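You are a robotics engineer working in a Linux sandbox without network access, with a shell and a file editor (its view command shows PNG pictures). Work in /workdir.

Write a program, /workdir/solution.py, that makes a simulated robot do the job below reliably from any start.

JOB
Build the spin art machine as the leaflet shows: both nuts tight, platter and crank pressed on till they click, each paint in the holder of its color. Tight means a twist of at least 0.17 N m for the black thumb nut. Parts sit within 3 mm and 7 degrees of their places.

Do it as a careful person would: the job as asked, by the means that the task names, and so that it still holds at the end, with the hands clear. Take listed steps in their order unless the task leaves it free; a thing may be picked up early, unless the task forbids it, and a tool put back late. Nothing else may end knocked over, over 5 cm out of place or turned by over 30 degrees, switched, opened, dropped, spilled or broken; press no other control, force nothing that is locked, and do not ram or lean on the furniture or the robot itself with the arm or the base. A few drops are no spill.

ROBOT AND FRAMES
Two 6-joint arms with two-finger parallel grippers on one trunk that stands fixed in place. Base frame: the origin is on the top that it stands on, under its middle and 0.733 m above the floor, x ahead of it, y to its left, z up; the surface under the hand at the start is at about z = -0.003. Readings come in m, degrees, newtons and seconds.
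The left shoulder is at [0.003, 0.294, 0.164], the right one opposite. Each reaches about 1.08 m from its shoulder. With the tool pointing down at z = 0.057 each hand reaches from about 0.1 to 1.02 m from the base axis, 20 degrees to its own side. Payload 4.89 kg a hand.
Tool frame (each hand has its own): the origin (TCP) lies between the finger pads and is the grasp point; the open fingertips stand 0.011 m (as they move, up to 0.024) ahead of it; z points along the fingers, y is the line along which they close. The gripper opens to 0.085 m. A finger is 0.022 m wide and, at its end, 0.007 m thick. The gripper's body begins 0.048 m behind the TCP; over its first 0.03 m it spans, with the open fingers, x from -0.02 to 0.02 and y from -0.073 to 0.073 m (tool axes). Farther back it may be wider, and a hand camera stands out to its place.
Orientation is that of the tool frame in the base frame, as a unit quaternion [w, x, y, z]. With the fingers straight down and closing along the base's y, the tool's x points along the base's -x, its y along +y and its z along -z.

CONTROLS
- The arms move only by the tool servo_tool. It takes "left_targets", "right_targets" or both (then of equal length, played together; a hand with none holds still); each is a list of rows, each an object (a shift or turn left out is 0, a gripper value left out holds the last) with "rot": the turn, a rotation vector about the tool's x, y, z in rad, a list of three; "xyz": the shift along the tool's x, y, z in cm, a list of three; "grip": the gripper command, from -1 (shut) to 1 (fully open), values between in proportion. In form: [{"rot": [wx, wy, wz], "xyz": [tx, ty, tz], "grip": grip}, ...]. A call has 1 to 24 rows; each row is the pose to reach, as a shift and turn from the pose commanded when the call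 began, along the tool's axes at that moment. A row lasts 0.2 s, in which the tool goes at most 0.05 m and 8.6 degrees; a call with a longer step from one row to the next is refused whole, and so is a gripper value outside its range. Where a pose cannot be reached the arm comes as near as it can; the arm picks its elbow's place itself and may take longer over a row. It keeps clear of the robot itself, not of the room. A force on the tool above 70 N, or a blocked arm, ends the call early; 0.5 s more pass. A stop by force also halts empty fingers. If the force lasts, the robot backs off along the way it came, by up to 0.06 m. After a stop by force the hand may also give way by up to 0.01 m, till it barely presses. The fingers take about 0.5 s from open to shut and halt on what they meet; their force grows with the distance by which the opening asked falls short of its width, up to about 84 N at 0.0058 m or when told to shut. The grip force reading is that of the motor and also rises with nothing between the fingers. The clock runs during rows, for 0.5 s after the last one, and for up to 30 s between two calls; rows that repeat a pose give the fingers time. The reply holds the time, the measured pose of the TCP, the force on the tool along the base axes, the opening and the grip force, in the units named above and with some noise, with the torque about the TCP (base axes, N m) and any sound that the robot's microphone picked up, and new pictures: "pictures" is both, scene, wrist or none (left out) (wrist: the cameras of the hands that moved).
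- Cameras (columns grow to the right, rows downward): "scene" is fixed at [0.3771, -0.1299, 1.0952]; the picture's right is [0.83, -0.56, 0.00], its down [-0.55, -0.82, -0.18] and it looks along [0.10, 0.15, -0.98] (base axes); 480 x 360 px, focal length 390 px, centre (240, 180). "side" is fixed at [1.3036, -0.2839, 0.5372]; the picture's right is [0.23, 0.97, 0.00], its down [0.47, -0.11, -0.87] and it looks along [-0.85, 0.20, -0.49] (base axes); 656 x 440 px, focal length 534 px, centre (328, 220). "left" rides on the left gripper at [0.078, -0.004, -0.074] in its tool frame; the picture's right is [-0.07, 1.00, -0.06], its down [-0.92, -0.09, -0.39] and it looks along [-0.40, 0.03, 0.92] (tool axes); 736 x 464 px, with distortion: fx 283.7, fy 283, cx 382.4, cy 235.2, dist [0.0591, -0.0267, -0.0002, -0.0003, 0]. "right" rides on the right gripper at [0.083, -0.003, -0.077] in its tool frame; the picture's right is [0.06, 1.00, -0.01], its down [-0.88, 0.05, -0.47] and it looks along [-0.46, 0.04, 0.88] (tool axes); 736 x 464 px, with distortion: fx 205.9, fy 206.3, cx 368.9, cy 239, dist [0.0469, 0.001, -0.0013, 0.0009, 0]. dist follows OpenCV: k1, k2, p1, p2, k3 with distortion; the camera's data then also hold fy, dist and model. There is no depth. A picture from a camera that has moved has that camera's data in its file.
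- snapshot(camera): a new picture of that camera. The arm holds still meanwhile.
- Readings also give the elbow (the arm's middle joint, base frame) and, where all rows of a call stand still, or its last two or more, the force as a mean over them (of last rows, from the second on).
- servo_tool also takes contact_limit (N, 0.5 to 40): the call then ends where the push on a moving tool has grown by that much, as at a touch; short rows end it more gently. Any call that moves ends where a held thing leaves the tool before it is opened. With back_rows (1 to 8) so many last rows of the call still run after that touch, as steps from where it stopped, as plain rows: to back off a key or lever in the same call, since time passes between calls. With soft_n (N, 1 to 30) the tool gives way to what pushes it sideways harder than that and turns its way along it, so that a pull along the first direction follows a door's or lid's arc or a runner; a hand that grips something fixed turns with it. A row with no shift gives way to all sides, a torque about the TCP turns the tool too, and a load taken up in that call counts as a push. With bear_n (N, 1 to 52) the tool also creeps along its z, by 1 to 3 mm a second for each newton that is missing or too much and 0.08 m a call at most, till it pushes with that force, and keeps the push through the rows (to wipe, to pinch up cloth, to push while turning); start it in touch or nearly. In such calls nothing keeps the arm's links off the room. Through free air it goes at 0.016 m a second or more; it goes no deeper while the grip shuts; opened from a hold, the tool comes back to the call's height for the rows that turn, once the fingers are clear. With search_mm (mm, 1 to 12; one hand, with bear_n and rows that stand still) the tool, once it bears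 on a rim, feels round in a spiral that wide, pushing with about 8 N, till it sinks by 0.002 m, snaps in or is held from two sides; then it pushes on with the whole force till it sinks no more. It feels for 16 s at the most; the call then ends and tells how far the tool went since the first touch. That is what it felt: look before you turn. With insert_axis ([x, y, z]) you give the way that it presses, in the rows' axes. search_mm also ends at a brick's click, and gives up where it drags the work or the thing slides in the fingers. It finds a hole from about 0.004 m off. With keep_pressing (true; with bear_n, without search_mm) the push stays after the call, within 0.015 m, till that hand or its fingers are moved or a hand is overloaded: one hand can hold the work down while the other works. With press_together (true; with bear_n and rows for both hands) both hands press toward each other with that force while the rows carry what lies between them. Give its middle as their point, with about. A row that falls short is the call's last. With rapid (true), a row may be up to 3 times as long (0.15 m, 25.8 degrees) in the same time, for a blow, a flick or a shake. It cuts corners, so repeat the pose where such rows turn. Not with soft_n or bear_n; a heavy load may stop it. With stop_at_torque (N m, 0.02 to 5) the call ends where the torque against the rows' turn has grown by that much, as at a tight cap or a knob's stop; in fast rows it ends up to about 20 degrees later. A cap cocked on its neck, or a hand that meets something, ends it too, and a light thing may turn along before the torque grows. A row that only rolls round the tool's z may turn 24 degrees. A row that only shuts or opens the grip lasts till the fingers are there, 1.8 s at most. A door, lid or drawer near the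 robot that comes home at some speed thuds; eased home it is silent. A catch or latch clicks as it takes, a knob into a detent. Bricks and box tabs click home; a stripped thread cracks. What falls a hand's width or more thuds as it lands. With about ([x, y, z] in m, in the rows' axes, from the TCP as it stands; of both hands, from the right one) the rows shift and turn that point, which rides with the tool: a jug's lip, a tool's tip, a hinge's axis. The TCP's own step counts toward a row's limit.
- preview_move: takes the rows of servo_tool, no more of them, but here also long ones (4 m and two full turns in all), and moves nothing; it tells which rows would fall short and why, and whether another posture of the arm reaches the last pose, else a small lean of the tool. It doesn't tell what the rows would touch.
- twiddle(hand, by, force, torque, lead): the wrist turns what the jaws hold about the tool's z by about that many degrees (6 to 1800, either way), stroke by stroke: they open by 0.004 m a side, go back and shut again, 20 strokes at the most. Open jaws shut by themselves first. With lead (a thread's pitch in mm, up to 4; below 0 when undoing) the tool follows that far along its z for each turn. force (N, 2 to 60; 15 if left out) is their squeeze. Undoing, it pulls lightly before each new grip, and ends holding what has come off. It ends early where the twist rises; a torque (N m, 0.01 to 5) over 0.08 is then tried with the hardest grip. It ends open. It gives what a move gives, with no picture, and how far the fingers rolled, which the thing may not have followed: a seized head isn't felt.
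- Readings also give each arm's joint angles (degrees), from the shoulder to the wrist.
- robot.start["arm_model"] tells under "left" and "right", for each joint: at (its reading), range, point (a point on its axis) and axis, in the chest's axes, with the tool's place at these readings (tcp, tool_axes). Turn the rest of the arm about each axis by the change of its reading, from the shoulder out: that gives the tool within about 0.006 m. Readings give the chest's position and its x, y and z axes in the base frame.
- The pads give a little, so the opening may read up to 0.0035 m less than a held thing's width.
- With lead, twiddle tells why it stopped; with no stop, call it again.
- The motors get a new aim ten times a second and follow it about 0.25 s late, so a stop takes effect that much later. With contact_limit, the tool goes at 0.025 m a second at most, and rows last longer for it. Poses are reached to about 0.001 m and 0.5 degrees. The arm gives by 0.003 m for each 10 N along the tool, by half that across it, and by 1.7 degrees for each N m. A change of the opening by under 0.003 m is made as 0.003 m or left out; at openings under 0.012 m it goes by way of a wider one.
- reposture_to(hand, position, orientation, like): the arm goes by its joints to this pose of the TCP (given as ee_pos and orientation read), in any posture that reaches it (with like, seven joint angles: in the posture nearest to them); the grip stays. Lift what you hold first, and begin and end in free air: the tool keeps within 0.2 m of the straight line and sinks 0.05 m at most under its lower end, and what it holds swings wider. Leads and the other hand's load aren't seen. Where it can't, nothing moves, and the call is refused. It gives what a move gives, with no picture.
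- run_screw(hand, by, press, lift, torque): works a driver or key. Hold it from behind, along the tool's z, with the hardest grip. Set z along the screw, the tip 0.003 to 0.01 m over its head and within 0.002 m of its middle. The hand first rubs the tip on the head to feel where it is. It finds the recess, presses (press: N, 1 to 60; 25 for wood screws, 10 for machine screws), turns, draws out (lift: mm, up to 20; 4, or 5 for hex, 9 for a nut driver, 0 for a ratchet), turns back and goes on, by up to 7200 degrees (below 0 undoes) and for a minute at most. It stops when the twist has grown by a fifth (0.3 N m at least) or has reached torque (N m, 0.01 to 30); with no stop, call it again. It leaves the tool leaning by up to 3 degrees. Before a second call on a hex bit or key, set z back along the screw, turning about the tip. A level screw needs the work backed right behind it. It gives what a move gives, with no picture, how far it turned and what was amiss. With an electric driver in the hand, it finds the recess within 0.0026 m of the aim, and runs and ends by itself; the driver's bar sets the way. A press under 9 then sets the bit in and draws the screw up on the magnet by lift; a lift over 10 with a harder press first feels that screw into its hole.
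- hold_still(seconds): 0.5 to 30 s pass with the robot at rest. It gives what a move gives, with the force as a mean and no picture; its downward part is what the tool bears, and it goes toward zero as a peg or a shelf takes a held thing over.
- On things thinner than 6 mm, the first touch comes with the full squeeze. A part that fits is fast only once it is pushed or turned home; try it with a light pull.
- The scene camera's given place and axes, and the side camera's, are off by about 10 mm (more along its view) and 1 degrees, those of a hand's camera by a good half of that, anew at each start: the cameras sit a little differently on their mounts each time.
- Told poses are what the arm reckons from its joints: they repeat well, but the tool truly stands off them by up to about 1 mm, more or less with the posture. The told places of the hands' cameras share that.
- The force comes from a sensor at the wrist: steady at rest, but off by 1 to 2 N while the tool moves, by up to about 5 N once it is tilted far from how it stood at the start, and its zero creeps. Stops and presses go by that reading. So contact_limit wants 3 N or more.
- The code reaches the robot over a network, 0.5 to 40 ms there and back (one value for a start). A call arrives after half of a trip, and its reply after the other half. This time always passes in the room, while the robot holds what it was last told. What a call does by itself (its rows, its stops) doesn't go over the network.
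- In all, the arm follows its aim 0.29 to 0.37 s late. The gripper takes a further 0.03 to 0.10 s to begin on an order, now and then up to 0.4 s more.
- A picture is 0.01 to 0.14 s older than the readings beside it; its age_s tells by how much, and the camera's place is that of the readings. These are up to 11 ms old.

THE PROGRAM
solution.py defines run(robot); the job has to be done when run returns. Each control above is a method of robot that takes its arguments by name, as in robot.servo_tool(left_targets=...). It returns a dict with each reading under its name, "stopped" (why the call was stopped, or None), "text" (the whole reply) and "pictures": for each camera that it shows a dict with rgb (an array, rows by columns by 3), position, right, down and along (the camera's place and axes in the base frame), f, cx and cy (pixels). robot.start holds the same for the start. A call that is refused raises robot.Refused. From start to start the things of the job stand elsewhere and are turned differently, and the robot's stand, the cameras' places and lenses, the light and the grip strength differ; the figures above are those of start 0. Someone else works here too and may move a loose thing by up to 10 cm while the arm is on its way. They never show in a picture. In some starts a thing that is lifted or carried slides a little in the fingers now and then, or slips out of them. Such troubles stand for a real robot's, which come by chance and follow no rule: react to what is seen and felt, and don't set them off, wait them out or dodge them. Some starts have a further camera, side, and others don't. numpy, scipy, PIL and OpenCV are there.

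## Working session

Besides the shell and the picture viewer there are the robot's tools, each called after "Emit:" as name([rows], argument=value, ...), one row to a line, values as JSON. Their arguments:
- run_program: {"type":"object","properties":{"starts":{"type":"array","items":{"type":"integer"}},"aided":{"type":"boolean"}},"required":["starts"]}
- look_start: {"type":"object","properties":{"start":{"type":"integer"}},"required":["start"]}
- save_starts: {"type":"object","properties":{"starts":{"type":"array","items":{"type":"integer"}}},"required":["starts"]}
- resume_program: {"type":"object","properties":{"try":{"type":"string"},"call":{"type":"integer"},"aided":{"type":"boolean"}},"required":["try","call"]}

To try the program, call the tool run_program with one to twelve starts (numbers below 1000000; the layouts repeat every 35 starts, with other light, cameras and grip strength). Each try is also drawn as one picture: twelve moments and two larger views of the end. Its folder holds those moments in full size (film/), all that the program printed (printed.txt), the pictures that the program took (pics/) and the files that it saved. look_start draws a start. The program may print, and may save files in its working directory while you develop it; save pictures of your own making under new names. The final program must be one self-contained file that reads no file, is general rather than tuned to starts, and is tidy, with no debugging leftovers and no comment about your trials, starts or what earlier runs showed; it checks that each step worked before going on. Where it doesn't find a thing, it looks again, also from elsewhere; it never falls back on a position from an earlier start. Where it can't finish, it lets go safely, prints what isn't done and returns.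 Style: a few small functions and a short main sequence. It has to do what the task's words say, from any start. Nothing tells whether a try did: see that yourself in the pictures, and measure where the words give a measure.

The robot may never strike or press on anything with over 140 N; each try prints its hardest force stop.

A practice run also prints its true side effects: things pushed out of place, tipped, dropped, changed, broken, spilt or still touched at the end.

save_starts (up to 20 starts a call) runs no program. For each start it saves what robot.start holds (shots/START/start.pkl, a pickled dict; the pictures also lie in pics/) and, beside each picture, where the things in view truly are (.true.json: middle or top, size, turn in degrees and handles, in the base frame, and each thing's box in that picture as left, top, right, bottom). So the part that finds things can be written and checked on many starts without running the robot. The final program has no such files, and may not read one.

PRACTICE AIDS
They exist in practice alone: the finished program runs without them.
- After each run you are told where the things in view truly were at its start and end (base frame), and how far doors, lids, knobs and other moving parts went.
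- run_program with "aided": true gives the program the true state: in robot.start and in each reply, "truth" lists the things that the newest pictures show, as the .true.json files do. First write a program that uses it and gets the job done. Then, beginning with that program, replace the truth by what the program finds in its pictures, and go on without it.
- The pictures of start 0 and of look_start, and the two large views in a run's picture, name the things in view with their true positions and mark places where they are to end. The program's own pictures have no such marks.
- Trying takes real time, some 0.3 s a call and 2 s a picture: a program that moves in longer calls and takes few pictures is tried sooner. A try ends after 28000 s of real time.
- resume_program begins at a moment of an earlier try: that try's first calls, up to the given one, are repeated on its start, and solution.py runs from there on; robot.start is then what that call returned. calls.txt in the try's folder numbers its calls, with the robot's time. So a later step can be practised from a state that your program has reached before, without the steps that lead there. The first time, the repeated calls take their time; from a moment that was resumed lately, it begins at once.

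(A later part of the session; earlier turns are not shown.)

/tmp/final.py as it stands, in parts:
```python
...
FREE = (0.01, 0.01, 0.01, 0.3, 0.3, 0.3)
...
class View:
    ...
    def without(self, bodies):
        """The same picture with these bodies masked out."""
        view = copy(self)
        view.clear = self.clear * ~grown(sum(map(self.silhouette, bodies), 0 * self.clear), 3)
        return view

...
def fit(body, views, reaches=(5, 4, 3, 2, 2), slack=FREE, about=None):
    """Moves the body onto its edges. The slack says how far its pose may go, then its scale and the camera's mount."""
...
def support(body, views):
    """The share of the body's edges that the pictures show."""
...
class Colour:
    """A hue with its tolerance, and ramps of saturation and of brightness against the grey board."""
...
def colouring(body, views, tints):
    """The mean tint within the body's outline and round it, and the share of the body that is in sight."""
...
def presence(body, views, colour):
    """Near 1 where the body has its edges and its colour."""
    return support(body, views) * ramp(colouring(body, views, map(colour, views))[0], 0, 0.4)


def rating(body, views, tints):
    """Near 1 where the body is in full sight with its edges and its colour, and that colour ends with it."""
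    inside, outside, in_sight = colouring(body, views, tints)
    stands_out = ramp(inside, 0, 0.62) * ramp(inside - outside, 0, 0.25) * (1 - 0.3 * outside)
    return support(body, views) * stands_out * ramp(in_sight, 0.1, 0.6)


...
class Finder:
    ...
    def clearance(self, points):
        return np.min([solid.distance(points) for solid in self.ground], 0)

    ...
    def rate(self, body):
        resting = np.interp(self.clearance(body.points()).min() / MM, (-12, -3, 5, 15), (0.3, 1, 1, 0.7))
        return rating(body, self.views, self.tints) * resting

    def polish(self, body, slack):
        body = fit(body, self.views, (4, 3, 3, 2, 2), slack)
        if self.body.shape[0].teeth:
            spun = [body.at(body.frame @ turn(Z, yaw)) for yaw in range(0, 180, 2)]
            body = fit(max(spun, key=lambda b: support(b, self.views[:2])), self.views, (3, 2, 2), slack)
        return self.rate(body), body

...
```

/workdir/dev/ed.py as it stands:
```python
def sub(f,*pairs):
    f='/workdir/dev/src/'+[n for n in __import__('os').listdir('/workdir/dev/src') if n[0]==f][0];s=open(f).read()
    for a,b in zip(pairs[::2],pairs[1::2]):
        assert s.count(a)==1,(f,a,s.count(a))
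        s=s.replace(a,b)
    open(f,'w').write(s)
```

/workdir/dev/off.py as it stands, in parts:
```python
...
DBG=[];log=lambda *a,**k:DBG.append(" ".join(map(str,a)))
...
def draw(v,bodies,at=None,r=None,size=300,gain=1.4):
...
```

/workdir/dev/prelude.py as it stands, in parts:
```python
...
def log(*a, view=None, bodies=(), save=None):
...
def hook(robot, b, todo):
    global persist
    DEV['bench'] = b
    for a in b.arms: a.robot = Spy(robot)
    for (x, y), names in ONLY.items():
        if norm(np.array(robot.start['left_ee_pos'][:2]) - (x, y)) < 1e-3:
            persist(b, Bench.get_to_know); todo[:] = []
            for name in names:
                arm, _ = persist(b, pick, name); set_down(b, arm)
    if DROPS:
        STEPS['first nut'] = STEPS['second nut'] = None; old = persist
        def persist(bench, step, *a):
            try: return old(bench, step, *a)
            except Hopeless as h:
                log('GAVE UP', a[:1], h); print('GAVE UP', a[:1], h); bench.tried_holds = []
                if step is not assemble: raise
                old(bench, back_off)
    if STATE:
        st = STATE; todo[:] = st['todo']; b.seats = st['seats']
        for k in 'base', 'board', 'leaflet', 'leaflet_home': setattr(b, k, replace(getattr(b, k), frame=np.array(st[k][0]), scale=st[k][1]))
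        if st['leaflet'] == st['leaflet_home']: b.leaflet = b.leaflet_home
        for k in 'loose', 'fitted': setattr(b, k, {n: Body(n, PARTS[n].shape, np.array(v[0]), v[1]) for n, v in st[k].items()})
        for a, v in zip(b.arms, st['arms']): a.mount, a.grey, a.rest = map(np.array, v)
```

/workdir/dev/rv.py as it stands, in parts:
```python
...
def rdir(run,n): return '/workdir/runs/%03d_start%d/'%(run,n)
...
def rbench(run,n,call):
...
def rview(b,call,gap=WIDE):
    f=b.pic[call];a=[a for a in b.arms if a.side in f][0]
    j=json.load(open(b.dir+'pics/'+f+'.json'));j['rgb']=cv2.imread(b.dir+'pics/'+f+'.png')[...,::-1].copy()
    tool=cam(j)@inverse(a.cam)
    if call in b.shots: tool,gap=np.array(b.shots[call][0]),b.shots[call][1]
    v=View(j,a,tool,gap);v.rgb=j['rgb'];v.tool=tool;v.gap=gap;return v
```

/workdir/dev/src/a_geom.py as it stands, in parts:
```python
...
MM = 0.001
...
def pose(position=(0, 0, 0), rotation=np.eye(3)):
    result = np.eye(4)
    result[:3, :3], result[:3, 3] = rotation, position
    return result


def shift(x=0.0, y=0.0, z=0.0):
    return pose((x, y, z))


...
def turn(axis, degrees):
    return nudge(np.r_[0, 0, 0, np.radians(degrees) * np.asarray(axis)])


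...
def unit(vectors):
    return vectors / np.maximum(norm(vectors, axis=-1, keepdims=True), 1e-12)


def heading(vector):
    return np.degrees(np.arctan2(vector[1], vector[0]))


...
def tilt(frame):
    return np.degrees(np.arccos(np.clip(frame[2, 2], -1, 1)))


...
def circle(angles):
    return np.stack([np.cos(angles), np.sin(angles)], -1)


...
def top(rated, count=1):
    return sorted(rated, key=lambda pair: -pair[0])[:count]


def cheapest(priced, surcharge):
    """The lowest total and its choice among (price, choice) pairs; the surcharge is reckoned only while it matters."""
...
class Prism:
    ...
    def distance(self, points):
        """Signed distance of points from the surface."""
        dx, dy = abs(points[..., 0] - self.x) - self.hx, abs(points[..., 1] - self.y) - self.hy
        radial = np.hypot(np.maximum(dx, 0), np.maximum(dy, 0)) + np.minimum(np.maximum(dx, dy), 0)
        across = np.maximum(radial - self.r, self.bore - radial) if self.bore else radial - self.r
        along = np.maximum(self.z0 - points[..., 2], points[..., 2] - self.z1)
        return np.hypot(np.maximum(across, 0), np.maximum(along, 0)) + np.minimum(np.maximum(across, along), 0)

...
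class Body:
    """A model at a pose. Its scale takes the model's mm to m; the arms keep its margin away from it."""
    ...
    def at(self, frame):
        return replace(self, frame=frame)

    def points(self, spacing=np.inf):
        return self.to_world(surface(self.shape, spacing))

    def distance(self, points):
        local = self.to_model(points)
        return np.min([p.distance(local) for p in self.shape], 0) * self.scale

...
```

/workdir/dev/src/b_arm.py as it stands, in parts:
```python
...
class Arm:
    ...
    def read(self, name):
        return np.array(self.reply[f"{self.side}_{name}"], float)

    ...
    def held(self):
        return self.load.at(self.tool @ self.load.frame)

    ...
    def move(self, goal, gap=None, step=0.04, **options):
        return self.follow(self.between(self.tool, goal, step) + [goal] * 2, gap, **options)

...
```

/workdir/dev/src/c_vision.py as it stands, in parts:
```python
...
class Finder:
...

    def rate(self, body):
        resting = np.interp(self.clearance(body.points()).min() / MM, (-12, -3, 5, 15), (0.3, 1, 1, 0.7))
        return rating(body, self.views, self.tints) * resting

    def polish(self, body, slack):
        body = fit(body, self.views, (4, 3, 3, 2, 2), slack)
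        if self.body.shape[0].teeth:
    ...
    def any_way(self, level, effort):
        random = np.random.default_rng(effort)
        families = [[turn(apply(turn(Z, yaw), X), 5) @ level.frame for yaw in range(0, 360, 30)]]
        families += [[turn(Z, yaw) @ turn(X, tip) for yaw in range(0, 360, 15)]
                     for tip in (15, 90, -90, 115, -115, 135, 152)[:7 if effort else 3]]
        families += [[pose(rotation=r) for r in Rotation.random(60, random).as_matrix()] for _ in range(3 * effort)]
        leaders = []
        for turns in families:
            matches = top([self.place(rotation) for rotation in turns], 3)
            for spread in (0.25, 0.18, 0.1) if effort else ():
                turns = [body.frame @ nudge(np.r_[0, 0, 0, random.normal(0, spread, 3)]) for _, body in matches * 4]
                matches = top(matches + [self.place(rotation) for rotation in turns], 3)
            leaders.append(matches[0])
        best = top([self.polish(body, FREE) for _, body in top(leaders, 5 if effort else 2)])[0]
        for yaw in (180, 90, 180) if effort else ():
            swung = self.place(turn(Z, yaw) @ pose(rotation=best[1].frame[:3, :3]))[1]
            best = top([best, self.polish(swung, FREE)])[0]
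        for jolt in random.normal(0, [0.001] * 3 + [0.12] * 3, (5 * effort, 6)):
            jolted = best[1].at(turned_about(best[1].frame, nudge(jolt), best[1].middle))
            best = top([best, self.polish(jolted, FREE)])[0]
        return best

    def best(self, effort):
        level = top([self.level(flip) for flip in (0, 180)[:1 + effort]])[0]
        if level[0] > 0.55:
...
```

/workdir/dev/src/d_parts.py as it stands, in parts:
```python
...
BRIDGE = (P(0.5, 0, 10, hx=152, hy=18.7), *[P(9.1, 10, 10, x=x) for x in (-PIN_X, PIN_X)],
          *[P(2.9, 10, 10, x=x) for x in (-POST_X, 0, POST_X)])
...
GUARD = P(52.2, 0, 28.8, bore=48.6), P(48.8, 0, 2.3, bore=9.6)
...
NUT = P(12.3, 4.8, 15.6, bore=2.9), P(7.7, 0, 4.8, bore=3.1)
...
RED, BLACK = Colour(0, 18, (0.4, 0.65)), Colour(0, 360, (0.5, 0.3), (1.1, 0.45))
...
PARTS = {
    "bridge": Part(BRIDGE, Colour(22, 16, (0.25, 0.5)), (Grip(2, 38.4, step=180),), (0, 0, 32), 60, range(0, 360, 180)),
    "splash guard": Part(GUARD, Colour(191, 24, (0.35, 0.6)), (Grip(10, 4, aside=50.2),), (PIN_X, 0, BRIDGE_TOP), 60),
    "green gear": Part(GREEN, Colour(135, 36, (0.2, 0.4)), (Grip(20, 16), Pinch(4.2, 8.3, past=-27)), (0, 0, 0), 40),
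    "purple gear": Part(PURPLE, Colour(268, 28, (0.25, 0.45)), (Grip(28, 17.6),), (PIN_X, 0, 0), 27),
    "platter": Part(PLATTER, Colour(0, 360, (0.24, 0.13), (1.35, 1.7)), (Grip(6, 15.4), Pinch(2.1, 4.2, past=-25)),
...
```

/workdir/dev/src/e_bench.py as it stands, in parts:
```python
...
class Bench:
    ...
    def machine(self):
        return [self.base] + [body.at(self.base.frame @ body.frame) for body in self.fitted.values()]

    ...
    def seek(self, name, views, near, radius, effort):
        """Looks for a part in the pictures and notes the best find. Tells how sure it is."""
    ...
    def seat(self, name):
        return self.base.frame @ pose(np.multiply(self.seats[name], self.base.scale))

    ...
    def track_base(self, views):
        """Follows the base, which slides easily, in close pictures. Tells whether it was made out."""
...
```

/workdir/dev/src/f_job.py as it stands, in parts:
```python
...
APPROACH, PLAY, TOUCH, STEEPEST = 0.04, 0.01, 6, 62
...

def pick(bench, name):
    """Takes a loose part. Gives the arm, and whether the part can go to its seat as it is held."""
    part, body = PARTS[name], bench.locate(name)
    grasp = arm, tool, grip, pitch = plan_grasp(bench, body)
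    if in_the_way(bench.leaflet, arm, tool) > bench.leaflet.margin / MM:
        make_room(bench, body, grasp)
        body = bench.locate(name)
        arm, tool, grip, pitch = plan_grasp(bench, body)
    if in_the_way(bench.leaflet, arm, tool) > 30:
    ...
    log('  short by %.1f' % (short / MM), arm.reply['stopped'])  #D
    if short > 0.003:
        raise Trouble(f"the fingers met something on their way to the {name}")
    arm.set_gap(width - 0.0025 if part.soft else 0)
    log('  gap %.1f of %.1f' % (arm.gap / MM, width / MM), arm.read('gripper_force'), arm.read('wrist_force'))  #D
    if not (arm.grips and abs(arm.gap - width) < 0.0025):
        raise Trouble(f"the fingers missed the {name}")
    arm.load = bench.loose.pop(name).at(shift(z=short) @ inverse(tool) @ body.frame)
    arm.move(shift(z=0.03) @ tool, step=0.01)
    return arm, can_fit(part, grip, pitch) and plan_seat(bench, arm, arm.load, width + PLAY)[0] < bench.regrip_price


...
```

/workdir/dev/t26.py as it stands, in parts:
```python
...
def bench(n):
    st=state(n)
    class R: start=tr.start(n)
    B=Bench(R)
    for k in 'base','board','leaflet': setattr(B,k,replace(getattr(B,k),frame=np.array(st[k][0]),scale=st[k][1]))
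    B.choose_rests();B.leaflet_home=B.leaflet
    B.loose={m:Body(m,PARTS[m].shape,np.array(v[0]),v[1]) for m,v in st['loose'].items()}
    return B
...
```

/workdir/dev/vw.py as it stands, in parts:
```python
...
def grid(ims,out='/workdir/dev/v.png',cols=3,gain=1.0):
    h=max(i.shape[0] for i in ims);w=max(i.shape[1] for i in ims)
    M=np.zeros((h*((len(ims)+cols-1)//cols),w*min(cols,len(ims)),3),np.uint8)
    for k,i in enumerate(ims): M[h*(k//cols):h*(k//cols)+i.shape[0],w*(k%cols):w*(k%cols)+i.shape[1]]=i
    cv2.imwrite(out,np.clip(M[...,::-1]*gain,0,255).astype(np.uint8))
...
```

```bash
cd /workdir/runs; awk '/===== second/,/===== red/' 018_start111/log.txt | grep -v "   up \|T .*gear\|T .*drop\|T .*board\|T .*leaf\|before gr\|short by\|load " | cut -c1-150 | head -64
```

```text
 291  529 ===== second nut
 291  529 inspect [0.696 0.209 0.009] left cost 7 dist 0.10 [-0. -0. -1.]
 299  544   seek second nut [0.696 0.13 ] 0.22 (array([0.6946, 0.1327, 0.0143]), 95)
 299  544   seek second nut [0.696 0.21 ] 0.63 (array([0.6962, 0.2088, 0.0162]), 0)
 299  544 grasp second nut at [0.6962 0.2088 0.0089] tilt 0 left cost 11.1 pitch 0 tooltilt 0 gripz 2.5 crowd 0.0 leaf 0
 304  570         T black thumb nut (0.696, 0.209, 0.016) 1 -49.0
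 304  570   gap 22.9 of 22.9 33.7 [-0.1  0.1  0.5]
 305  572         T black thumb nut (0.697, 0.208, 0.047) 1 -49.0
 306  575         T black thumb nut (0.473, 0.134, 0.104) 0 -94.0
 307  575   base moved [-0.3  0.2  0.2] 0.19 deg sup 0.75 [o040]
 307  575   slid? 0.56 [-0.7  0.5  1.2] aside 0.5 tip 1.7
 307  575 DROP second nut [0.474 0.135 0.083] height 74 in base [138.  -0.  65.]
 308  576         T black thumb nut (0.474, 0.135, 0.075) 0 -99.0
 308  576 TROUBLE something slipped out of the left hand
 310  579 inspect [0.474 0.135 0.069] left cost 5 dist 0.12 [-0. -0. -1.]
 315  585   base moved [ 0.1 -0.1  0.3] 0.16 deg sup 0.57 [o042]
 315  585   confirm 0.64 [ 0.4 -0.2 -2.3] [o043]
 315  585 ===== splash guard
 315  585 inspect [0.438 0.236 0.01 ] left cost 4 dist 0.13 [-0. -0. -1.]
 322  593   seek splash guard [0.448 0.254] 0.81 (array([0.4382, 0.2366, 0.0236]), 0)
 322  593 grasp splash guard at [0.4382 0.2366 0.0103] tilt 0 left cost 4.9 pitch 0 tooltilt 0 gripz 10 crowd 0.0 leaf 0
 326  600         T splash guard (0.439, 0.237, 0.023) 0 137.0
 326  600   gap 3.6 of 3.7 29.5 [0.4 0.1 0.5]
 327  602         T splash guard (0.438, 0.237, 0.053) 0 137.0
 328  604         T splash guard (0.438, 0.236, 0.127) 0 137.0
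 329  606         T splash guard (0.474, 0.058, 0.128) 0 168.0
 330  608         T splash guard (0.474, 0.058, 0.115) 0 168.0
 331  608   base moved [-0.2 -0.1  0.3] 0.15 deg sup 0.64 [o045]
 332  609         T splash guard (0.474, 0.058, 0.101) 0 168.0
 333  609   base moved [-0.  -0.2  0. ] 0.08 deg sup 0.65 [o048]
 334  610         T splash guard (0.474, 0.058, 0.099) 0 168.0
 335  614         T splash guard (0.474, 0.058, 0.076) 1 169.0
 335  614   lowered to 0.7 [0.1 0.2 1. ] off [ 0.7 -0.5]
 336  615         T splash guard (0.474, 0.058, 0.076) 0 169.0
 337  617 inspect [0.474 0.058 0.076] left cost 5 dist 0.15 [-0. -0. -1.]
 342  623   base moved [-0.1  0.7  0.1] 0.32 deg sup 0.55 [o049]
 342  623   confirm 0.62 [ 0.1 -1.1  1.4] [o050]
 342  623 ===== crank
 342  623 inspect [ 0.711 -0.219  0.009] right cost 7 dist 0.11 [-0. -0. -1.]
 350  639   seek crank [ 0.708 -0.206] 0.66 (array([ 0.7184, -0.2193,  0.0095]), 93)
 350  639 grasp crank at [ 0.7094 -0.1998  0.0163] tilt 93 right cost 33.5 pitch 90 tooltilt 3 gripz 6.6 crowd 0.0 leaf 0
 354  651         T red crank (0.714, -0.22, 0.011) 90 -28.0
 354  651   gap 13.2 of 12.3 34.0 [-0.7 -0.4  0.7]
 355  652         T red crank (0.714, -0.219, 0.04) 90 -28.0
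 355  652 set down crank [ 0.464 -0.248  0.017] cost 33.4 tilt 90 tooltilt 24
 356  657         T red crank (0.714, -0.219, 0.061) 90 -28.0
 357  662         T red crank (0.567, -0.21, 0.06) 79 160.0
 357  662 DROP crank [ 0.518 -0.236  0.065] height 56 in base [-264.  -46.   44.]
 358  664         T red crank (0.548, -0.235, 0.016) 90 103.0
 358  664 TROUBLE something slipped out of the right hand
 360  668 inspect [ 0.528 -0.224  0.009] right cost 5 dist 0.11 [-0. -0. -1.]
 367  675   seek crank [ 0.54  -0.222] 0.67 (array([ 0.5443, -0.2354,  0.0165]), 91)
 367  675 grasp crank at [ 0.536  -0.2531  0.017 ] tilt 91 right cost 30.3 pitch -90 tooltilt 1 gripz 15 crowd 0.0 leaf 0
 371  690         T red crank (0.548, -0.235, 0.017) 90 103.0
 371  690   gap 14.5 of 14.2 34.0 [-0.2 -0.5  0.3]
 372  691         T red crank (0.547, -0.236, 0.046) 90 103.0
 372  691 set down crank [0.538 0.279 0.017] cost 33.4 tilt 90 tooltilt 0
 373  696         T red crank (0.547, -0.236, 0.092) 90 103.0
 374  701         T red crank (0.519, 0.274, 0.092) 89 -120.0
 375  702         T red crank (0.518, 0.274, 0.042) 89 -120.0
 376  706         T red crank (0.518, 0.275, 0.017) 89 -120.0
 376  706   at -0.3 [-0.5  0.2  3.1]
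 377  707         T red crank (0.518, 0.275, 0.016) 90 -120.0
 378  709 inspect [0.518 0.27  0.009] left cost 5 dist 0.11 [-0. -0. -1.]
```

```bash
cd /workdir/runs; awk '/DROP second/,/===== spl/' 018_start115/log.txt | grep  "nut\|inspect" | cut -c1-150 | head -36
```

```text
 318  596 DROP second nut [0.486 0.128 0.078] height 75 in base [138.   0.  61.]
 319  598         T black thumb nut (0.457, 0.173, 0.015) 90 -165.0
 321  601 inspect [0.486 0.128 0.067] left cost 5 dist 0.12 [-0. -0. -1.]
 326  607 inspect [0.486 0.128 0.059] left cost 5 dist 0.10 [-0. -0. -1.]
 333  614   seek second nut [0.448 0.162] 0.22 (array([0.4485, 0.1583, 0.0127]), 114)
 333  614   seek second nut [0.428 0.21 ] 0.22 (array([0.4485, 0.1583, 0.0127]), 114)
 333  614   seek second nut [0.52  0.154] 0.22 (array([0.4485, 0.1583, 0.0127]), 114)
 333  614   seek second nut [0.556 0.15 ] 0.22 (array([0.4485, 0.1583, 0.0127]), 114)
 333  614 inspect [ 0.558 -0.044  0.003] right cost 6 dist 0.30 [-0. -0. -1.]
 343  644 inspect [ 0.549 -0.344  0.003] right cost 5 dist 0.30 [-0. -0. -1.]
 352  655 inspect [0.566 0.256 0.003] left cost 5 dist 0.30 [-0. -0. -1.]
 362  671   seek second nut [0.68  0.338] 0.04 (array([0.6813, 0.3282, 0.0088]), 74)
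 362  671   seek second nut [0.432 0.21 ] 0.09 (array([0.4336, 0.2072, 0.0094]), 76)
 362  671   seek second nut [0.44  0.162] 0.17 (array([0.4541, 0.1607, 0.0106]), 0)
 362  671   seek second nut [0.432 0.274] 0.17 (array([0.4541, 0.1607, 0.0106]), 0)
 362  671   seek second nut [ 0.172 -0.342] 0.17 (array([0.4541, 0.1607, 0.0106]), 0)
 362  671   seek second nut [0.564 0.154] 0.17 (array([0.4541, 0.1607, 0.0106]), 0)
 362  671   seek second nut [0.428 0.07 ] 0.25 (array([0.4229, 0.0546, 0.0176]), 69)
 362  671 inspect [0.423 0.055 0.005] left cost 5 dist 0.11 [-0. -0. -1.]
 369  692   seek second nut [0.464 0.178] 0.18 (array([0.4676, 0.159 , 0.0205]), 52)
 369  692   seek second nut [0.44  0.162] 0.19 (array([0.4573, 0.1724, 0.0141]), 93)
 369  692   seek second nut [0.424 0.098] 0.19 (array([0.4573, 0.1724, 0.0141]), 93)
 369  692   seek second nut [ 0.424 -0.062] 0.19 (array([0.4573, 0.1724, 0.0141]), 93)
 369  692 inspect [0.512 0.039 0.003] left cost 6 dist 0.30 [-0. -0. -1.]
 378  714 inspect [ 0.503 -0.261  0.003] right cost 5 dist 0.30 [-0. -0. -1.]
 388  730 inspect [0.52  0.339 0.003] left cost 5 dist 0.30 [-0. -0. -1.]
 398  746   seek second nut [0.68 0.33] 0.05 (array([0.682 , 0.3301, 0.0108]), 0)
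 398  746   seek second nut [0.432 0.21 ] 0.07 (array([0.4339, 0.2165, 0.0133]), 106)
 398  746   seek second nut [0.444 0.162] 0.19 (array([0.4595, 0.1652, 0.0107]), 0)
 398  746   seek second nut [0.436 0.274] 0.19 (array([0.4595, 0.1652, 0.0107]), 0)
 398  746   seek second nut [0.564 0.154] 0.19 (array([0.4595, 0.1652, 0.0107]), 0)
 398  746   seek second nut [0.428 0.114] 0.29 (array([0.4251, 0.1155, 0.0132]), 85)
 398  746   seek second nut [0.428 0.082] 0.29 (array([0.4251, 0.1155, 0.0132]), 85)
 398  746 inspect [0.425 0.115 0.003] left cost 5 dist 0.12 [-0. -0. -1.]
 405  764   seek second nut [0.428 0.21 ] 0.01 (array([0.426 , 0.2141, 0.0102]), 62)
 405  764   seek second nut [0.472 0.162] 0.28 (array([0.4662, 0.1575, 0.0167]), 82)
```

```bash
cd /workdir/runs; awk '$1>378 && $1<450' 018_start111/log.txt | grep -v "   up \|T .*gear\|T .*drop\|T .*board\|T .*leaf\|before gr\|short by\|load \|T red cr\|T white" | cut -c1-150 | head -40; cd ../dev; cat > t34.py <<'E'
from rv import *
b=rbench(18,115,330)
V=[rview(b,c) for c in sorted(b.pic) if 326<c<334]
nut=Body('second nut',NUT,pose([0.4573,0.1724,0.0141]),b.base.scale)
grid([draw(v,[],nut.position,0.06,400,1.6) for v in V],cols=3)
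E
python t34.py
```

```text
 387  727   seek crank [0.512 0.262] 0.50 (array([0.5176, 0.2704, 0.0167]), 91)
 387  727 grasp crank at [0.5383 0.2801 0.0167] tilt 91 left cost 16.0 pitch 62 tooltilt 29 gripz 10 crowd 0.0 leaf 0
 391  740   gap 14.5 of 14.2 33.6 [ 0.3 -0.4 -0.3]
 392  742 set down crank [0.488 0.275 0.009] cost 1.2 tilt 0 tooltilt 62
 397  757   at 0.2 [-1.2 -0.2 -0.3]
 399  760 inspect [0.503 0.275 0.009] left cost 5 dist 0.11 [-0. -0. -1.]
 406  770   seek crank [0.516 0.278] 0.60 (array([0.503 , 0.2765, 0.0238]), 0)
 406  770 grasp crank at [0.4883 0.2765 0.0084] tilt 0 left cost 7.4 pitch 0 tooltilt 0 gripz 2.5 crowd 0.0 leaf 0
 410  780   gap 16.8 of 16.3 33.7 [0.2 0.  0.6]
 415  788   base moved [ 0.5 -0.  -0.4] 0.01 deg sup 0.70 [o055]
 415  788   slid? 0.53 [-1.2  0.3 -0.2] aside 1.1 tip 1.6
 417  789   slid? 0.38 [ 0.8  1.4 -1.5] aside 1.5 tip 2.3
 417  789   base moved [ 0.  -0.1 -0.1] 0.02 deg sup 0.70 [o058]
 419  794   lowered to 1.2 [0.1 0.  4.9] off [-0.1 -0.8]
 421  797 inspect [ 0.475 -0.028  0.087] left cost 6 dist 0.13 [-0. -0. -1.]
 426  804   base moved [-0.3 -0.2  0. ] 0.18 deg sup 0.56 [o059]
 426  804   confirm 0.46 [ 0.   0.1 -0.5] [o060]
 426  804 reach over right cost 10.2 (0,)
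 430  814   base moved [-0.1 -0.5 -0. ] 0.02 deg sup 0.73 [o061]
 432  818   top at 2.11 [-1.2 -0.1  0.3] clicks [0, 0]
 433  820   pressed 20 [-3.5 -1.3 21.4] None
 434  822     heard snap
 434  822         T splash guard (0.475, 0.058, 0.076) 0 169.0
 434  822   pressed 35 [-6.7 -3.7 35.6] snap
 436  825   top at 1.13 [-0.4  0.6  1.7]
 437  826 ===== platter
 437  826 inspect [0.539 0.456 0.009] left cost 5 dist 0.12 [-0. -0. -1.]
 445  841   seek platter [0.536 0.45 ] 0.69 (array([0.5396, 0.4556, 0.0127]), 12)
 445  841 grasp platter at [0.5396 0.4552 0.0043] tilt 12 left cost 6.2 pitch 0 tooltilt 12 gripz 6 crowd 0.0 leaf 0
 449  851   gap 14.7 of 14.2 33.9 [-0.3 -0.2  0.6]
```

View /workdir/dev/v.png

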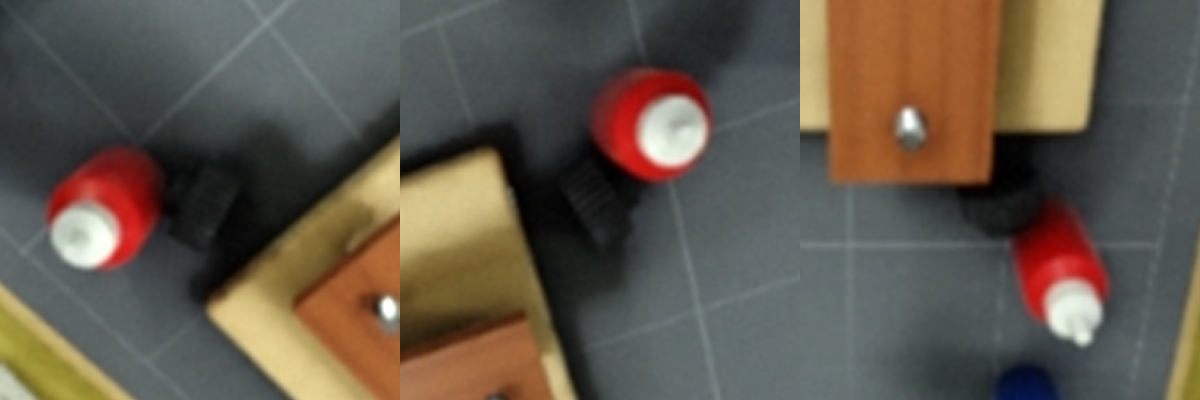

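```bash
cd /workdir/runs; awk '$1>449 && $1<500' 018_start111/log.txt | grep -v "   up \|T .*gear\|T .*drop\|T .*board\|T .*leaf\|before gr\|short by\|T red cr" | cut -c1-150 | head -50
```

```text
 450  852         T white platter (0.54, 0.458, 0.046) 13 84.0
 451  854         T white platter (0.54, 0.458, 0.121) 13 84.0
 451  854 DROP platter [0.546 0.438 0.109] height 100 in base [465. -81.  92.]
 452  855     heard thud
 452  855         T white platter (0.539, 0.459, 0.016) 13 86.0
 452  855 TROUBLE something slipped out of the left hand
 454  858 inspect [0.551 0.422 0.009] left cost 5 dist 0.12 [-0. -0. -1.]
 461  866   seek platter [0.536 0.45 ] 0.66 (array([0.5392, 0.4564, 0.0131]), 12)
 461  866 inspect [0.539 0.456 0.009] left cost 5 dist 0.13 [-0. -0. -1.]
 468  875   seek platter [0.536 0.45 ] 0.69 (array([0.5393, 0.4564, 0.013 ]), 12)
 468  875 grasp platter at [0.5393 0.456  0.0046] tilt 12 left cost 6.2 pitch 0 tooltilt 12 gripz 6 crowd 0.0 leaf 0
 473  890   gap 14.7 of 14.2 33.3 [0.1 0.2 0.4]
 474  891         T white platter (0.54, 0.458, 0.046) 13 86.0
 475  893         T white platter (0.54, 0.458, 0.146) 13 86.0
 476  896         T white platter (0.526, 0.149, 0.036) 0 86.0
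 476  896 TROUBLE something slipped out of the left hand
 478  899 inspect [0.495 0.088 0.009] left cost 5 dist 0.12 [-0. -0. -1.]
 485  906   seek platter [0.544 0.154] 0.58 (array([0.5256, 0.1495, 0.0354]), 0)
 485  906 inspect [0.526 0.15  0.024] left cost 5 dist 0.13 [-0. -0. -1.]
 492  913   seek platter [0.536 0.146] 0.66 (array([0.5257, 0.1498, 0.0351]), 0)
 492  913 grasp platter at [0.5257 0.1498 0.0234] tilt 0 left cost 6.5 pitch 0 tooltilt 0 gripz 6 crowd 0.0 leaf 0
 496  922         T white platter (0.526, 0.15, 0.036) 0 86.0
 496  922   gap 14.7 of 14.2 34.1 [0.3 0.  0.9]
 497  924         T splash guard (0.473, 0.057, 0.078) 8 168.0
 497  924         T white platter (0.525, 0.149, 0.065) 0 86.0
 498  925         T spin art base (0.494, 0.017, 0.041) 0 90.0
 498  925         T splash guard (0.432, 0.059, 0.053) 50 166.0
 498  925         T black thumb nut (0.476, -0.11, 0.075) 0 -53.0
 498  925         T black thumb nut (0.436, 0.136, 0.031) 180 -55.0
 498  925         T white platter (0.525, 0.149, 0.14) 5 87.0
 499  928         T white platter (0.473, 0.057, 0.14) 5 132.0
```

```bash
cd /workdir/dev; cat > t34.py <<'E'
from rv import *
b=rbench(18,115,330)
del b.loose['second nut']
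cs=sorted(b.pic)
ims=[]
for lo,hi in (326,334),(362,370),(398,406):
    V=[rview(b,c) for c in cs if lo<c<hi]
    covers=[o for o in b.loose.values()]
    W=[v.without(covers) for v in V]
    best=None
    for yaw in range(0,360,20):
        nut=Body('second nut',NUT,turn(Z,yaw)@turn(X,90),b.base.scale)
        nut=nut.at(pose([0.457,0.173,0.015]-nut.middle)@nut.frame)
        f=fit(nut,W,(4,3,3,2,2),np.array(FREE)/3);s=support(f,W)
        if best is None or s>best[0]: best=(s,f)
    f=best[1];print(best[0],[round(support(f,[w]),2) for w in W],f.middle,tilt(f.frame),colouring(f,W,[BLACK(v) for v in W]))
    W2=[v.without(covers+b.machine()[1:]) for v in V];print('  ',support(f,W2),colouring(f,W2,[BLACK(v) for v in W2]))
    br=[(v.image/v.arm.grey).max(2) for v in V];print('  bright',colouring(f,W2,br))
    ims+=[draw(v,[f],f.middle,0.04,300,3) for v in V]
grid(ims,cols=3)
E
python t34.py
```

```text
0.48309793743901447 [np.float64(0.47), np.float64(0.62), np.float64(0.36)] [0.45722877 0.17211494 0.01529024] 90.97637337810232 [np.float64(0.9123378879028695), np.float64(0.8297313141965067), np.float64(0.8304011259676284)]
   0.48476149869288876 [np.float64(0.9543415377748773), np.float64(0.9028808736003464), np.float64(0.7931034482758621)]
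  bright [np.float64(0.2031315004899189), np.float64(0.3176675150481289), np.float64(0.7931034482758621)]
0.40185131238400956 [np.float64(0.43), np.float64(0.43), np.float64(0.34)] [0.45730771 0.17239905 0.0140277 ] 92.45211553187417 [np.float64(0.95823678198909), np.float64(0.8076929630455661), np.float64(0.8311779098217407)]
   0.40185131238400956 [np.float64(0.95823678198909), np.float64(0.8076929630455661), np.float64(0.8311779098217407)]
  bright [np.float64(0.1453841039107265), np.float64(0.40677804618391744), np.float64(0.8311779098217407)]
0.4003008200151827 [np.float64(0.46), np.float64(0.35), np.float64(0.4)] [0.4571067  0.17227001 0.01373505] 92.3902583592133 [np.float64(0.9530069793500883), np.float64(0.9054282781557056), np.float64(0.8789808917197452)]
   0.4003008200151827 [np.float64(0.9530069793500883), np.float64(0.9054282781557056), np.float64(0.8789808917197452)]
  bright [np.float64(0.16479267787493965), np.float64(0.2906234235205601), np.float64(0.8789808917197452)]
```

View /workdir/dev/v.png

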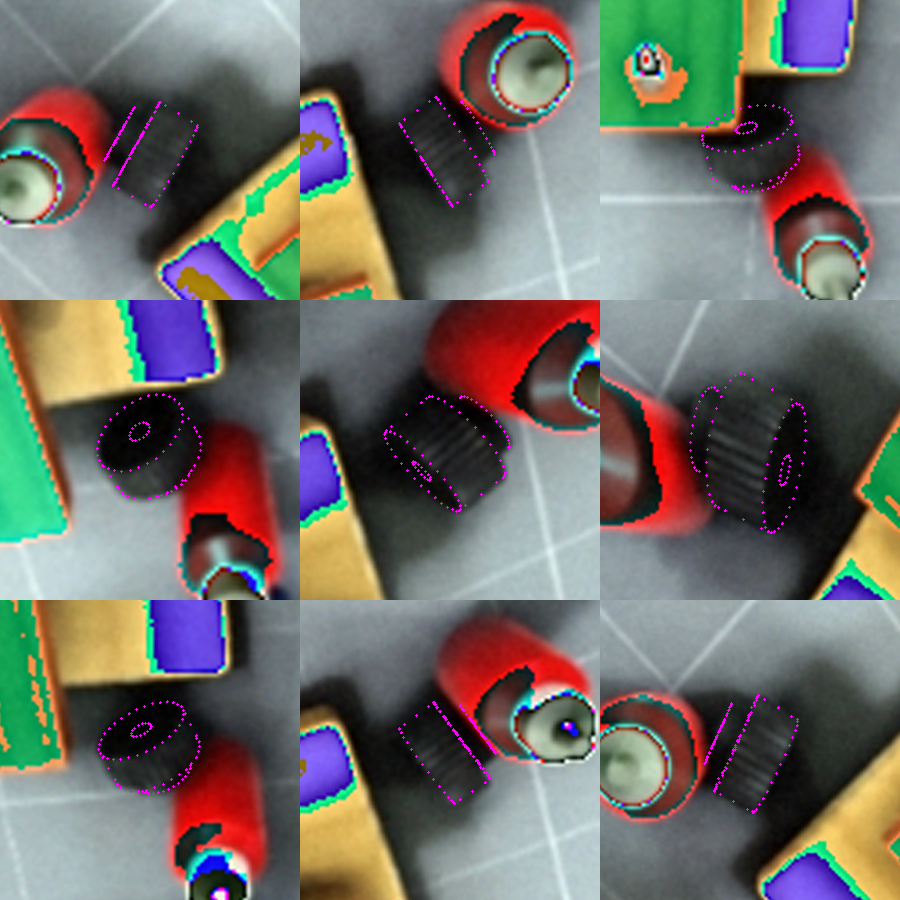

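```bash
cd /workdir/dev; cat > t34.py <<'E'
from rv import *
b=rbench(18,115,330)
cs=sorted(b.pic)
for br in (0.5,0.12),(0.4,0.18):
  PARTS['second nut']=replace(PARTS['second nut'],colour=Colour(0,360,(0.7,0.45),br));BLACK=PARTS['second nut'].colour
  PARTS['first nut']=replace(PARTS['first nut'],colour=BLACK)
  for lo,hi,sp,eff in (326,334,(0.486,0.128),1),(334,363,(0.55,0),0),(362,370,(0.423,0.055),1),(370,399,(0.55,0),0),(398,406,(0.425,0.115),1):
    b.loose.pop('second nut',None);DBG.clear()
    V=[rview(b,c) for c in cs if lo<c<hi]
    b.seek('second nut',V,np.r_[sp,0],0.15 if eff else 0.6,eff)
    print(br,lo,eff,[l[18:39] for l in DBG if 'seek' in l],DBG[-1][39:])
E
time python t34.py
```

```text
(0.5, 0.12) 326 1 ['[0.452 0.162] 0.30 (a', '[0.428 0.206] 0.30 (a', '[0.516 0.15 ] 0.30 (a', '[0.428 0.018] 0.30 (a'] rray([0.4569, 0.1685, 0.0183]), 89)
(0.5, 0.12) 334 0 ['[0.452 0.166] 0.29 (a', '[ 0.168 -0.338] 0.29 ', '[0.432 0.21 ] 0.29 (a', '[ 0.172 -0.39 ] 0.29 ', '[ 0.172 -0.446] 0.29 ', '[0.68  0.326] 0.29 (a', '[ 0.896 -0.406] 0.29 '] (array([0.4615, 0.1613, 0.0154]), 88)
(0.5, 0.12) 362 1 ['[0.46 0.17] 0.27 (arr', '[ 0.424 -0.062] 0.27 ', '[0.428 0.106] 0.27 (a', '[0.428 0.042] 0.27 (a'] rray([0.4598, 0.1547, 0.0201]), 109)
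(0.5, 0.12) 370 0 ['[0.46  0.174] 0.07 (a', '[ 0.168 -0.426] 0.13 ', '[0.68  0.326] 0.13 (a', '[ 0.54 -0.59] 0.13 (a', '[0.436 0.206] 0.13 (a', '[ 0.876 -0.334] 0.13 ', '[ 0.468 -0.594] 0.13 '] (array([ 0.1531, -0.4104, -0.0013]), 0)
(0.5, 0.12) 398 1 ['[0.452 0.162] 0.29 (a', '[0.428 0.206] 0.29 (a', '[0.428 0.094] 0.29 (a', '[0.428 0.07 ] 0.29 (a'] rray([0.4661, 0.1575, 0.0167]), 82)
(0.4, 0.18) 326 1 ['[0.452 0.162] 0.28 (a', '[0.532 0.15 ] 0.28 (a', '[0.428 0.042] 0.28 (a'] rray([0.4597, 0.1569, 0.0191]), 91)
(0.4, 0.18) 334 0 ['[0.452 0.166] 0.28 (a', '[ 0.172 -0.338] 0.28 ', '[ 0.168 -0.39 ] 0.28 ', '[ 0.896 -0.406] 0.28 ', '[0.376 0.55 ] 0.28 (a', '[0.804 0.454] 0.28 (a', '[ 0.392 -0.498] 0.28 '] (array([0.4615, 0.1613, 0.0154]), 88)
(0.4, 0.18) 362 1 ['[0.46 0.17] 0.27 (arr', '[ 0.424 -0.062] 0.27 ', '[0.428 0.106] 0.27 (a', '[0.428 0.078] 0.27 (a'] rray([0.4598, 0.1547, 0.0201]), 109)
(0.4, 0.18) 370 0 ['[0.46  0.174] 0.07 (a', '[ 0.168 -0.426] 0.14 ', '[ 0.54 -0.59] 0.14 (a', '[ 0.468 -0.59 ] 0.14 ', '[ 0.876 -0.334] 0.14 ', '[ 0.868 -0.466] 0.14 ', '[0.684 0.322] 0.14 (a'] rray([ 0.1531, -0.4103, -0.0013]), 0)
(0.4, 0.18) 398 1 ['[0.46  0.174] 0.29 (a', '[0.428 0.098] 0.29 (a', '[0.512 0.15 ] 0.29 (a', '[0.428 0.206] 0.29 (a'] rray([0.4662, 0.1575, 0.0167]), 82)
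real	1m24.098s
user	1m54.509s
sys	0m0.816s
```

```bash
cd /workdir/dev; python - <<'E'
from ed import sub
sub('c','''    def rate(self, body):
        resting = np.interp(self.clearance(body.points()).min() / MM, (-12, -3, 5, 15), (0.3, 1, 1, 0.7))
        return rating(body, self.views, self.tints) * resting
''','''    def rate(self, body):
        """The rating, less for a part that floats or sinks in, and for a disc that hides its hub under itself."""
        resting = np.interp(self.clearance(body.points()).min() / MM, (-12, -3, 5, 15), (0.3, 1, 1, 0.7))
        face_down = body.shape[0].r > 30 and tilt(body.frame) > 120
        return rating(body, self.views, self.tints) * resting * (0.7 if face_down else 1)
''')
sub('f','''    arm.move(shift(z=0.03) @ tool, step=0.01)
    return arm, can_fit''','''    lift(bench, arm)
    return arm, can_fit''','''def pick(bench, name):''','''def lift(bench, arm):
    """Lifts the held part, and first draws it out from under the bridge or the splash guard."""
    roofs = [body for body in bench.machine() if body.shape in (BRIDGE, GUARD)]
    column = arm.held.points()[:, None] + np.arange(0.008, 0.08, 0.002)[:, None] * Z
    ways = [(by, by * np.r_[way, 0]) for by in np.arange(0, 0.09, 0.01) for way in circle(np.arange(12) * np.pi / 6)]
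    out = cheapest(ways, lambda way: sum(roof.distance(column + way).min() < 0 for roof in roofs))[1]
    if out.any():
        log('  drawing out', out.round(3))  #D
        arm.move(pose(out + 0.004 * unit(out) + 0.002 * Z) @ arm.tool, step=0.004, contact_limit=TOUCH)
    arm.move(shift(z=0.03) @ arm.tool, step=0.01)


def pick(bench, name):''')
E
cat > t35.py <<'E'
from rv import *
import re
for n,name in (122,'platter'),(127,'platter'),(112,'green gear'):
    L=open(rdir(18,n)+'log.txt').read().split('\n')
    i0=[i for i,l in enumerate(L) if 'DROP '+name in l][0]
    calls=[int(l.split()[0]) for l in L[i0:] if 'grasp '+name in l][:4]
    print([l[10:] for l in L[i0:i0+9] if ' T ' in l and name.split()[0] in l])
    for c in calls:
        b=rbench(18,n,c);b.base=b.base.at(np.array(b.shots[c][3]));b.loose.pop(name,None);DBG.clear()
        V=[rview(b,k) for k in sorted(b.pic) if k<=c][-3:]
        b.seek(name,V,b.seat(name)[:3,3],0.15,1);print(n,c,DBG)
E
time python t35.py
```

```text
['        T white platter (0.52, 0.092, 0.094) 19 -98.0']
122 399 ['   up 0.20 any 0.36 t162', '  seek platter [0.516 0.074] 0.36 (array([0.5203, 0.0893, 0.08  ]), 162)']
122 415 ['   up 0.18 any 0.31 t161', '  seek platter [0.52  0.074] 0.31 (array([0.5202, 0.0892, 0.0798]), 161)']
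122 431 ['   up 0.20 any 0.34 t161', '  seek platter [0.52  0.074] 0.34 (array([0.5203, 0.0893, 0.0798]), 161)']
122 447 ['   up 0.21 any 0.35 t161', '  seek platter [0.52  0.074] 0.35 (array([0.5203, 0.0892, 0.0798]), 161)', '   up 0.00 any 0.03 t123', '  seek platter [0.592 0.138] 0.35 (array([0.5203, 0.0892, 0.0798]), 161)']
['        T white platter (0.453, 0.101, 0.093) 18 -143.0']
127 547 ['   up 0.25 any 0.47 t162', '  seek platter [0.46  0.082] 0.47 (array([0.4537, 0.0969, 0.0782]), 162)', '   up 0.06 any 0.20 t80', '  seek platter [0.316 0.058] 0.47 (array([0.4537, 0.0969, 0.0782]), 162)', '   up 0.01 any 0.02 t122', '  seek platter [0.528 0.078] 0.47 (array([0.4537, 0.0969, 0.0782]), 162)']
127 564 ['   up 0.25 any 0.47 t162', '  seek platter [0.46  0.086] 0.47 (array([0.4537, 0.0969, 0.0783]), 162)', '   up 0.01 any 0.02 t121', '  seek platter [0.528 0.078] 0.47 (array([0.4537, 0.0969, 0.0783]), 162)']
127 580 ['   up 0.26 any 0.48 t162', '  seek platter [0.46  0.086] 0.48 (array([0.4536, 0.0969, 0.0785]), 162)', '   up 0.04 any 0.18 t80', '  seek platter [0.316 0.058] 0.48 (array([0.4536, 0.0969, 0.0785]), 162)', '   up 0.00 any 0.00 t137', '  seek platter [ 0.5   -0.054] 0.48 (array([0.4536, 0.0969, 0.0785]), 162)', '   up 0.01 any 0.02 t122', '  seek platter [0.528 0.078] 0.48 (array([0.4536, 0.0969, 0.0785]), 162)']
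127 598 ['   up 0.27 any 0.47 t162', '  seek platter [0.46  0.086] 0.47 (array([0.4537, 0.0969, 0.0782]), 162)', '   up 0.07 any 0.24 t79', '  seek platter [0.316 0.062] 0.47 (array([0.4537, 0.0969, 0.0782]), 162)', '   up 0.00 any 0.01 t49', '  seek platter [ 0.5   -0.054] 0.47 (array([0.4537, 0.0969, 0.0782]), 162)', '   up 0.01 any 0.02 t122', '  seek platter [0.528 0.078] 0.47 (array([0.4537, 0.0969, 0.0782]), 162)']
['        T green gear (0.529, 0.007, 0.048) 2 -17.0']
112 149 ['  seek green gear [0.528 0.014] 0.61 (array([0.5297, 0.0066, 0.0482]), 0)']
112 149 ['  seek green gear [0.528 0.014] 0.61 (array([0.5297, 0.0066, 0.0482]), 0)']
112 175 ['  seek green gear [0.528 0.014] 0.60 (array([0.5297, 0.0069, 0.0483]), 0)']
real	1m48.507s
user	3m5.765s
sys	0m0.399s
```

```bash
cd /workdir/dev; python - <<'E'
from ed import sub
sub('c','''            best = top([best, self.polish(jolted, FREE)])[0]
        return best
''','''            best = top([best, self.polish(jolted, FREE)])[0]
        main = self.body.shape[0]
        end_for_end = best[1].at(best[1].frame @ shift(z=(main.z0 + main.z1) * self.body.scale) @ turn(X, 180))
        return top([best, self.polish(end_for_end, FREE)])[0]
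''')
E
sed -i 's/\[:4\]$/[:2]/' t35.py; time python t35.py
```

```text
['        T white platter (0.52, 0.092, 0.094) 19 -98.0']
122 399 ['   up 0.20 any 0.58 t19', '  seek platter [0.516 0.074] 0.58 (array([0.5203, 0.0893, 0.0888]), 19)']
122 415 ['   up 0.18 any 0.53 t19', '  seek platter [0.52  0.074] 0.53 (array([0.5201, 0.0893, 0.0889]), 19)']
['        T white platter (0.453, 0.101, 0.093) 18 -143.0']
127 547 ['   up 0.25 any 0.67 t18', '  seek platter [0.46  0.082] 0.67 (array([0.4536, 0.0969, 0.0883]), 18)']
127 564 ['   up 0.25 any 0.69 t18', '  seek platter [0.46  0.086] 0.69 (array([0.4537, 0.0969, 0.0882]), 18)']
['        T green gear (0.529, 0.007, 0.048) 2 -17.0']
112 149 ['  seek green gear [0.528 0.014] 0.61 (array([0.5297, 0.0066, 0.0482]), 0)']
112 149 ['  seek green gear [0.528 0.014] 0.61 (array([0.5297, 0.0066, 0.0482]), 0)']
real	0m34.443s
user	0m57.601s
sys	0m0.212s
```

```bash
cd /workdir/dev; cat > t36.py <<'E'
from rv import *
for d in sorted(glob.glob('/workdir/runs/01[78]_start*'))[int(sys.argv[1])::2]:
    run,n=int(d.split('/')[-1][:3]),int(d.split('start')[1]);name=None;out=[]
    for l in open(d+'/log.txt'):
        if '=====' in l: name=l.split('===== ')[1].strip()
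        if ' confirm ' in l:
            c=int(l.split()[0]);b=rbench(run,n,c+40);b.base=b.base.at(np.array(b.shots[c][3]))
            yaw=heading(b.fitted[name].frame[:3,0]) if name in b.fitted else 0
            b.fitted.pop(name,None)
            V=[rview(b,k) for k in [k for k in sorted(b.pic) if k<=c][-2:]]
            ideal=Body(name,PARTS[name].shape,b.seat(name),b.base.scale)
            b.track_base([v.without([ideal]) for v in V])
            ideal=ideal.at(shift(z=PARTS[name].stands_off*MM)@b.seat(name)@turn(Z,yaw));r=[]
            for z in 0,0.008:
                f=fit(ideal.at(shift(z=z)@ideal.frame),V,slack=(0.01,0.01,0.01,0,0,0.2))
                r+=[presence(f,V,PARTS[name].colour),(f.position-ideal.position)[2]/MM]
            if r[3]>3 and r[2]>r[0]-0.1 or r[0]<.35 or r[1]>2.3: print(run,n,c,name,'%.2f %.1f | %.2f %.1f'%tuple(r),l[20:].strip())
E
export OMP_NUM_THREADS=1 OPENBLAS_NUM_THREADS=1; python t36.py 0 > o0 & python t36.py 1 > o1; wait; cat o0 o1
```

```text
17 110 397 crank 0.43 -0.2 | 0.38 5.1 0.43 [ 0.8  0.2 -0.2] [o060]
18 111 556 red paint 0.12 -2.9 | 0.08 6.2 0.13 [-0.2  0.5 -3.1] [o075]
18 122 392 platter 0.27 -5.9 | 0.37 11.5 0.27 [ 2.4  1.1 -6.1] [o061]
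18 122 408 platter 0.26 0.1 | 0.37 12.6 0.26 [ 1.2  2.7 -0.2] [o064]
18 122 424 platter 0.26 -0.8 | 0.37 12.5 0.26 [ 1.9  2.5 -0.4] [o067]
18 122 440 platter 0.24 -4.1 | 0.36 11.6 0.25 [ 2.5  1.3 -5.1] [o070]
18 122 456 platter 0.28 -0.0 | 0.36 12.4 0.26 [ 1.4  2.6 -0.3] [o073]
18 122 472 platter 0.26 -1.6 | 0.36 12.2 0.26 [ 2.   2.3 -1. ] [o076]
18 122 488 platter 0.25 -3.2 | 0.36 11.2 0.26 [ 1.9  2.4 -3.1] [o079]
18 122 504 platter 0.26 -4.1 | 0.37 12.4 0.26 [ 1.5  2.2 -1.8] [o082]
18 122 521 platter 0.21 4.0 | 0.21 4.0 0.21 [0.6 1.4 3.6] [o085]
18 109 140 green gear 0.39 0.8 | 0.30 9.0 0.38 [-0.2 -0.3  0.8] [o012]
18 112 142 green gear 0.52 3.9 | 0.65 7.7 0.55 [0.9 1.2 3.4] [o010]
18 112 189 green gear 0.39 -0.2 | 0.31 7.2 0.40 [ 0.3 -0.3 -0.2] [o015]
18 115 111 purple gear 0.12 -11.7 | 0.10 3.7 0.10 [ 1.9  1.  -4.6] [o003]
18 115 326 second nut 0.00 -4.0 | 0.02 4.1 0.00 [ 2.8 -1.9 -4.3] [o047]
18 121 166 orange gear 0.15 -1.4 | 0.12 5.6 0.13 [ 0.4 -1.4 -1.1] [o017]
18 121 347 crank 0.05 0.2 | 0.04 9.8 0.06 [ 0.1 -3.   1. ] [o056]
18 127 540 platter 0.15 4.0 | 0.11 7.5 0.15 [-2.4  3.6  3.9] [o064]
18 127 557 platter 0.16 4.1 | 0.13 5.6 0.16 [-3.   3.5  4.2] [o067]
18 127 573 platter 0.16 4.4 | 0.13 7.6 0.16 [-2.9  3.3  4.5] [o070]
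18 127 591 platter 0.14 4.5 | 0.12 8.0 0.14 [-2.4  3.1  4.7] [o073]
18 127 608 platter 0.14 4.4 | 0.10 7.8 0.14 [-2.7  3.3  4.5] [o076]
18 127 625 platter 0.13 4.2 | 0.12 7.5 0.13 [-2.2  3.   4.6] [o079]
18 127 642 platter 0.08 2.1 | 0.12 8.7 0.09 [-1.5  3.2  1.9] [o082]
18 127 659 platter 0.09 -0.3 | 0.11 8.3 0.09 [-1.1  2.1 -0.3] [o085]
18 127 675 platter 0.15 4.9 | 0.12 8.9 0.10 [-1.9  3.5  1.7] [o088]
```

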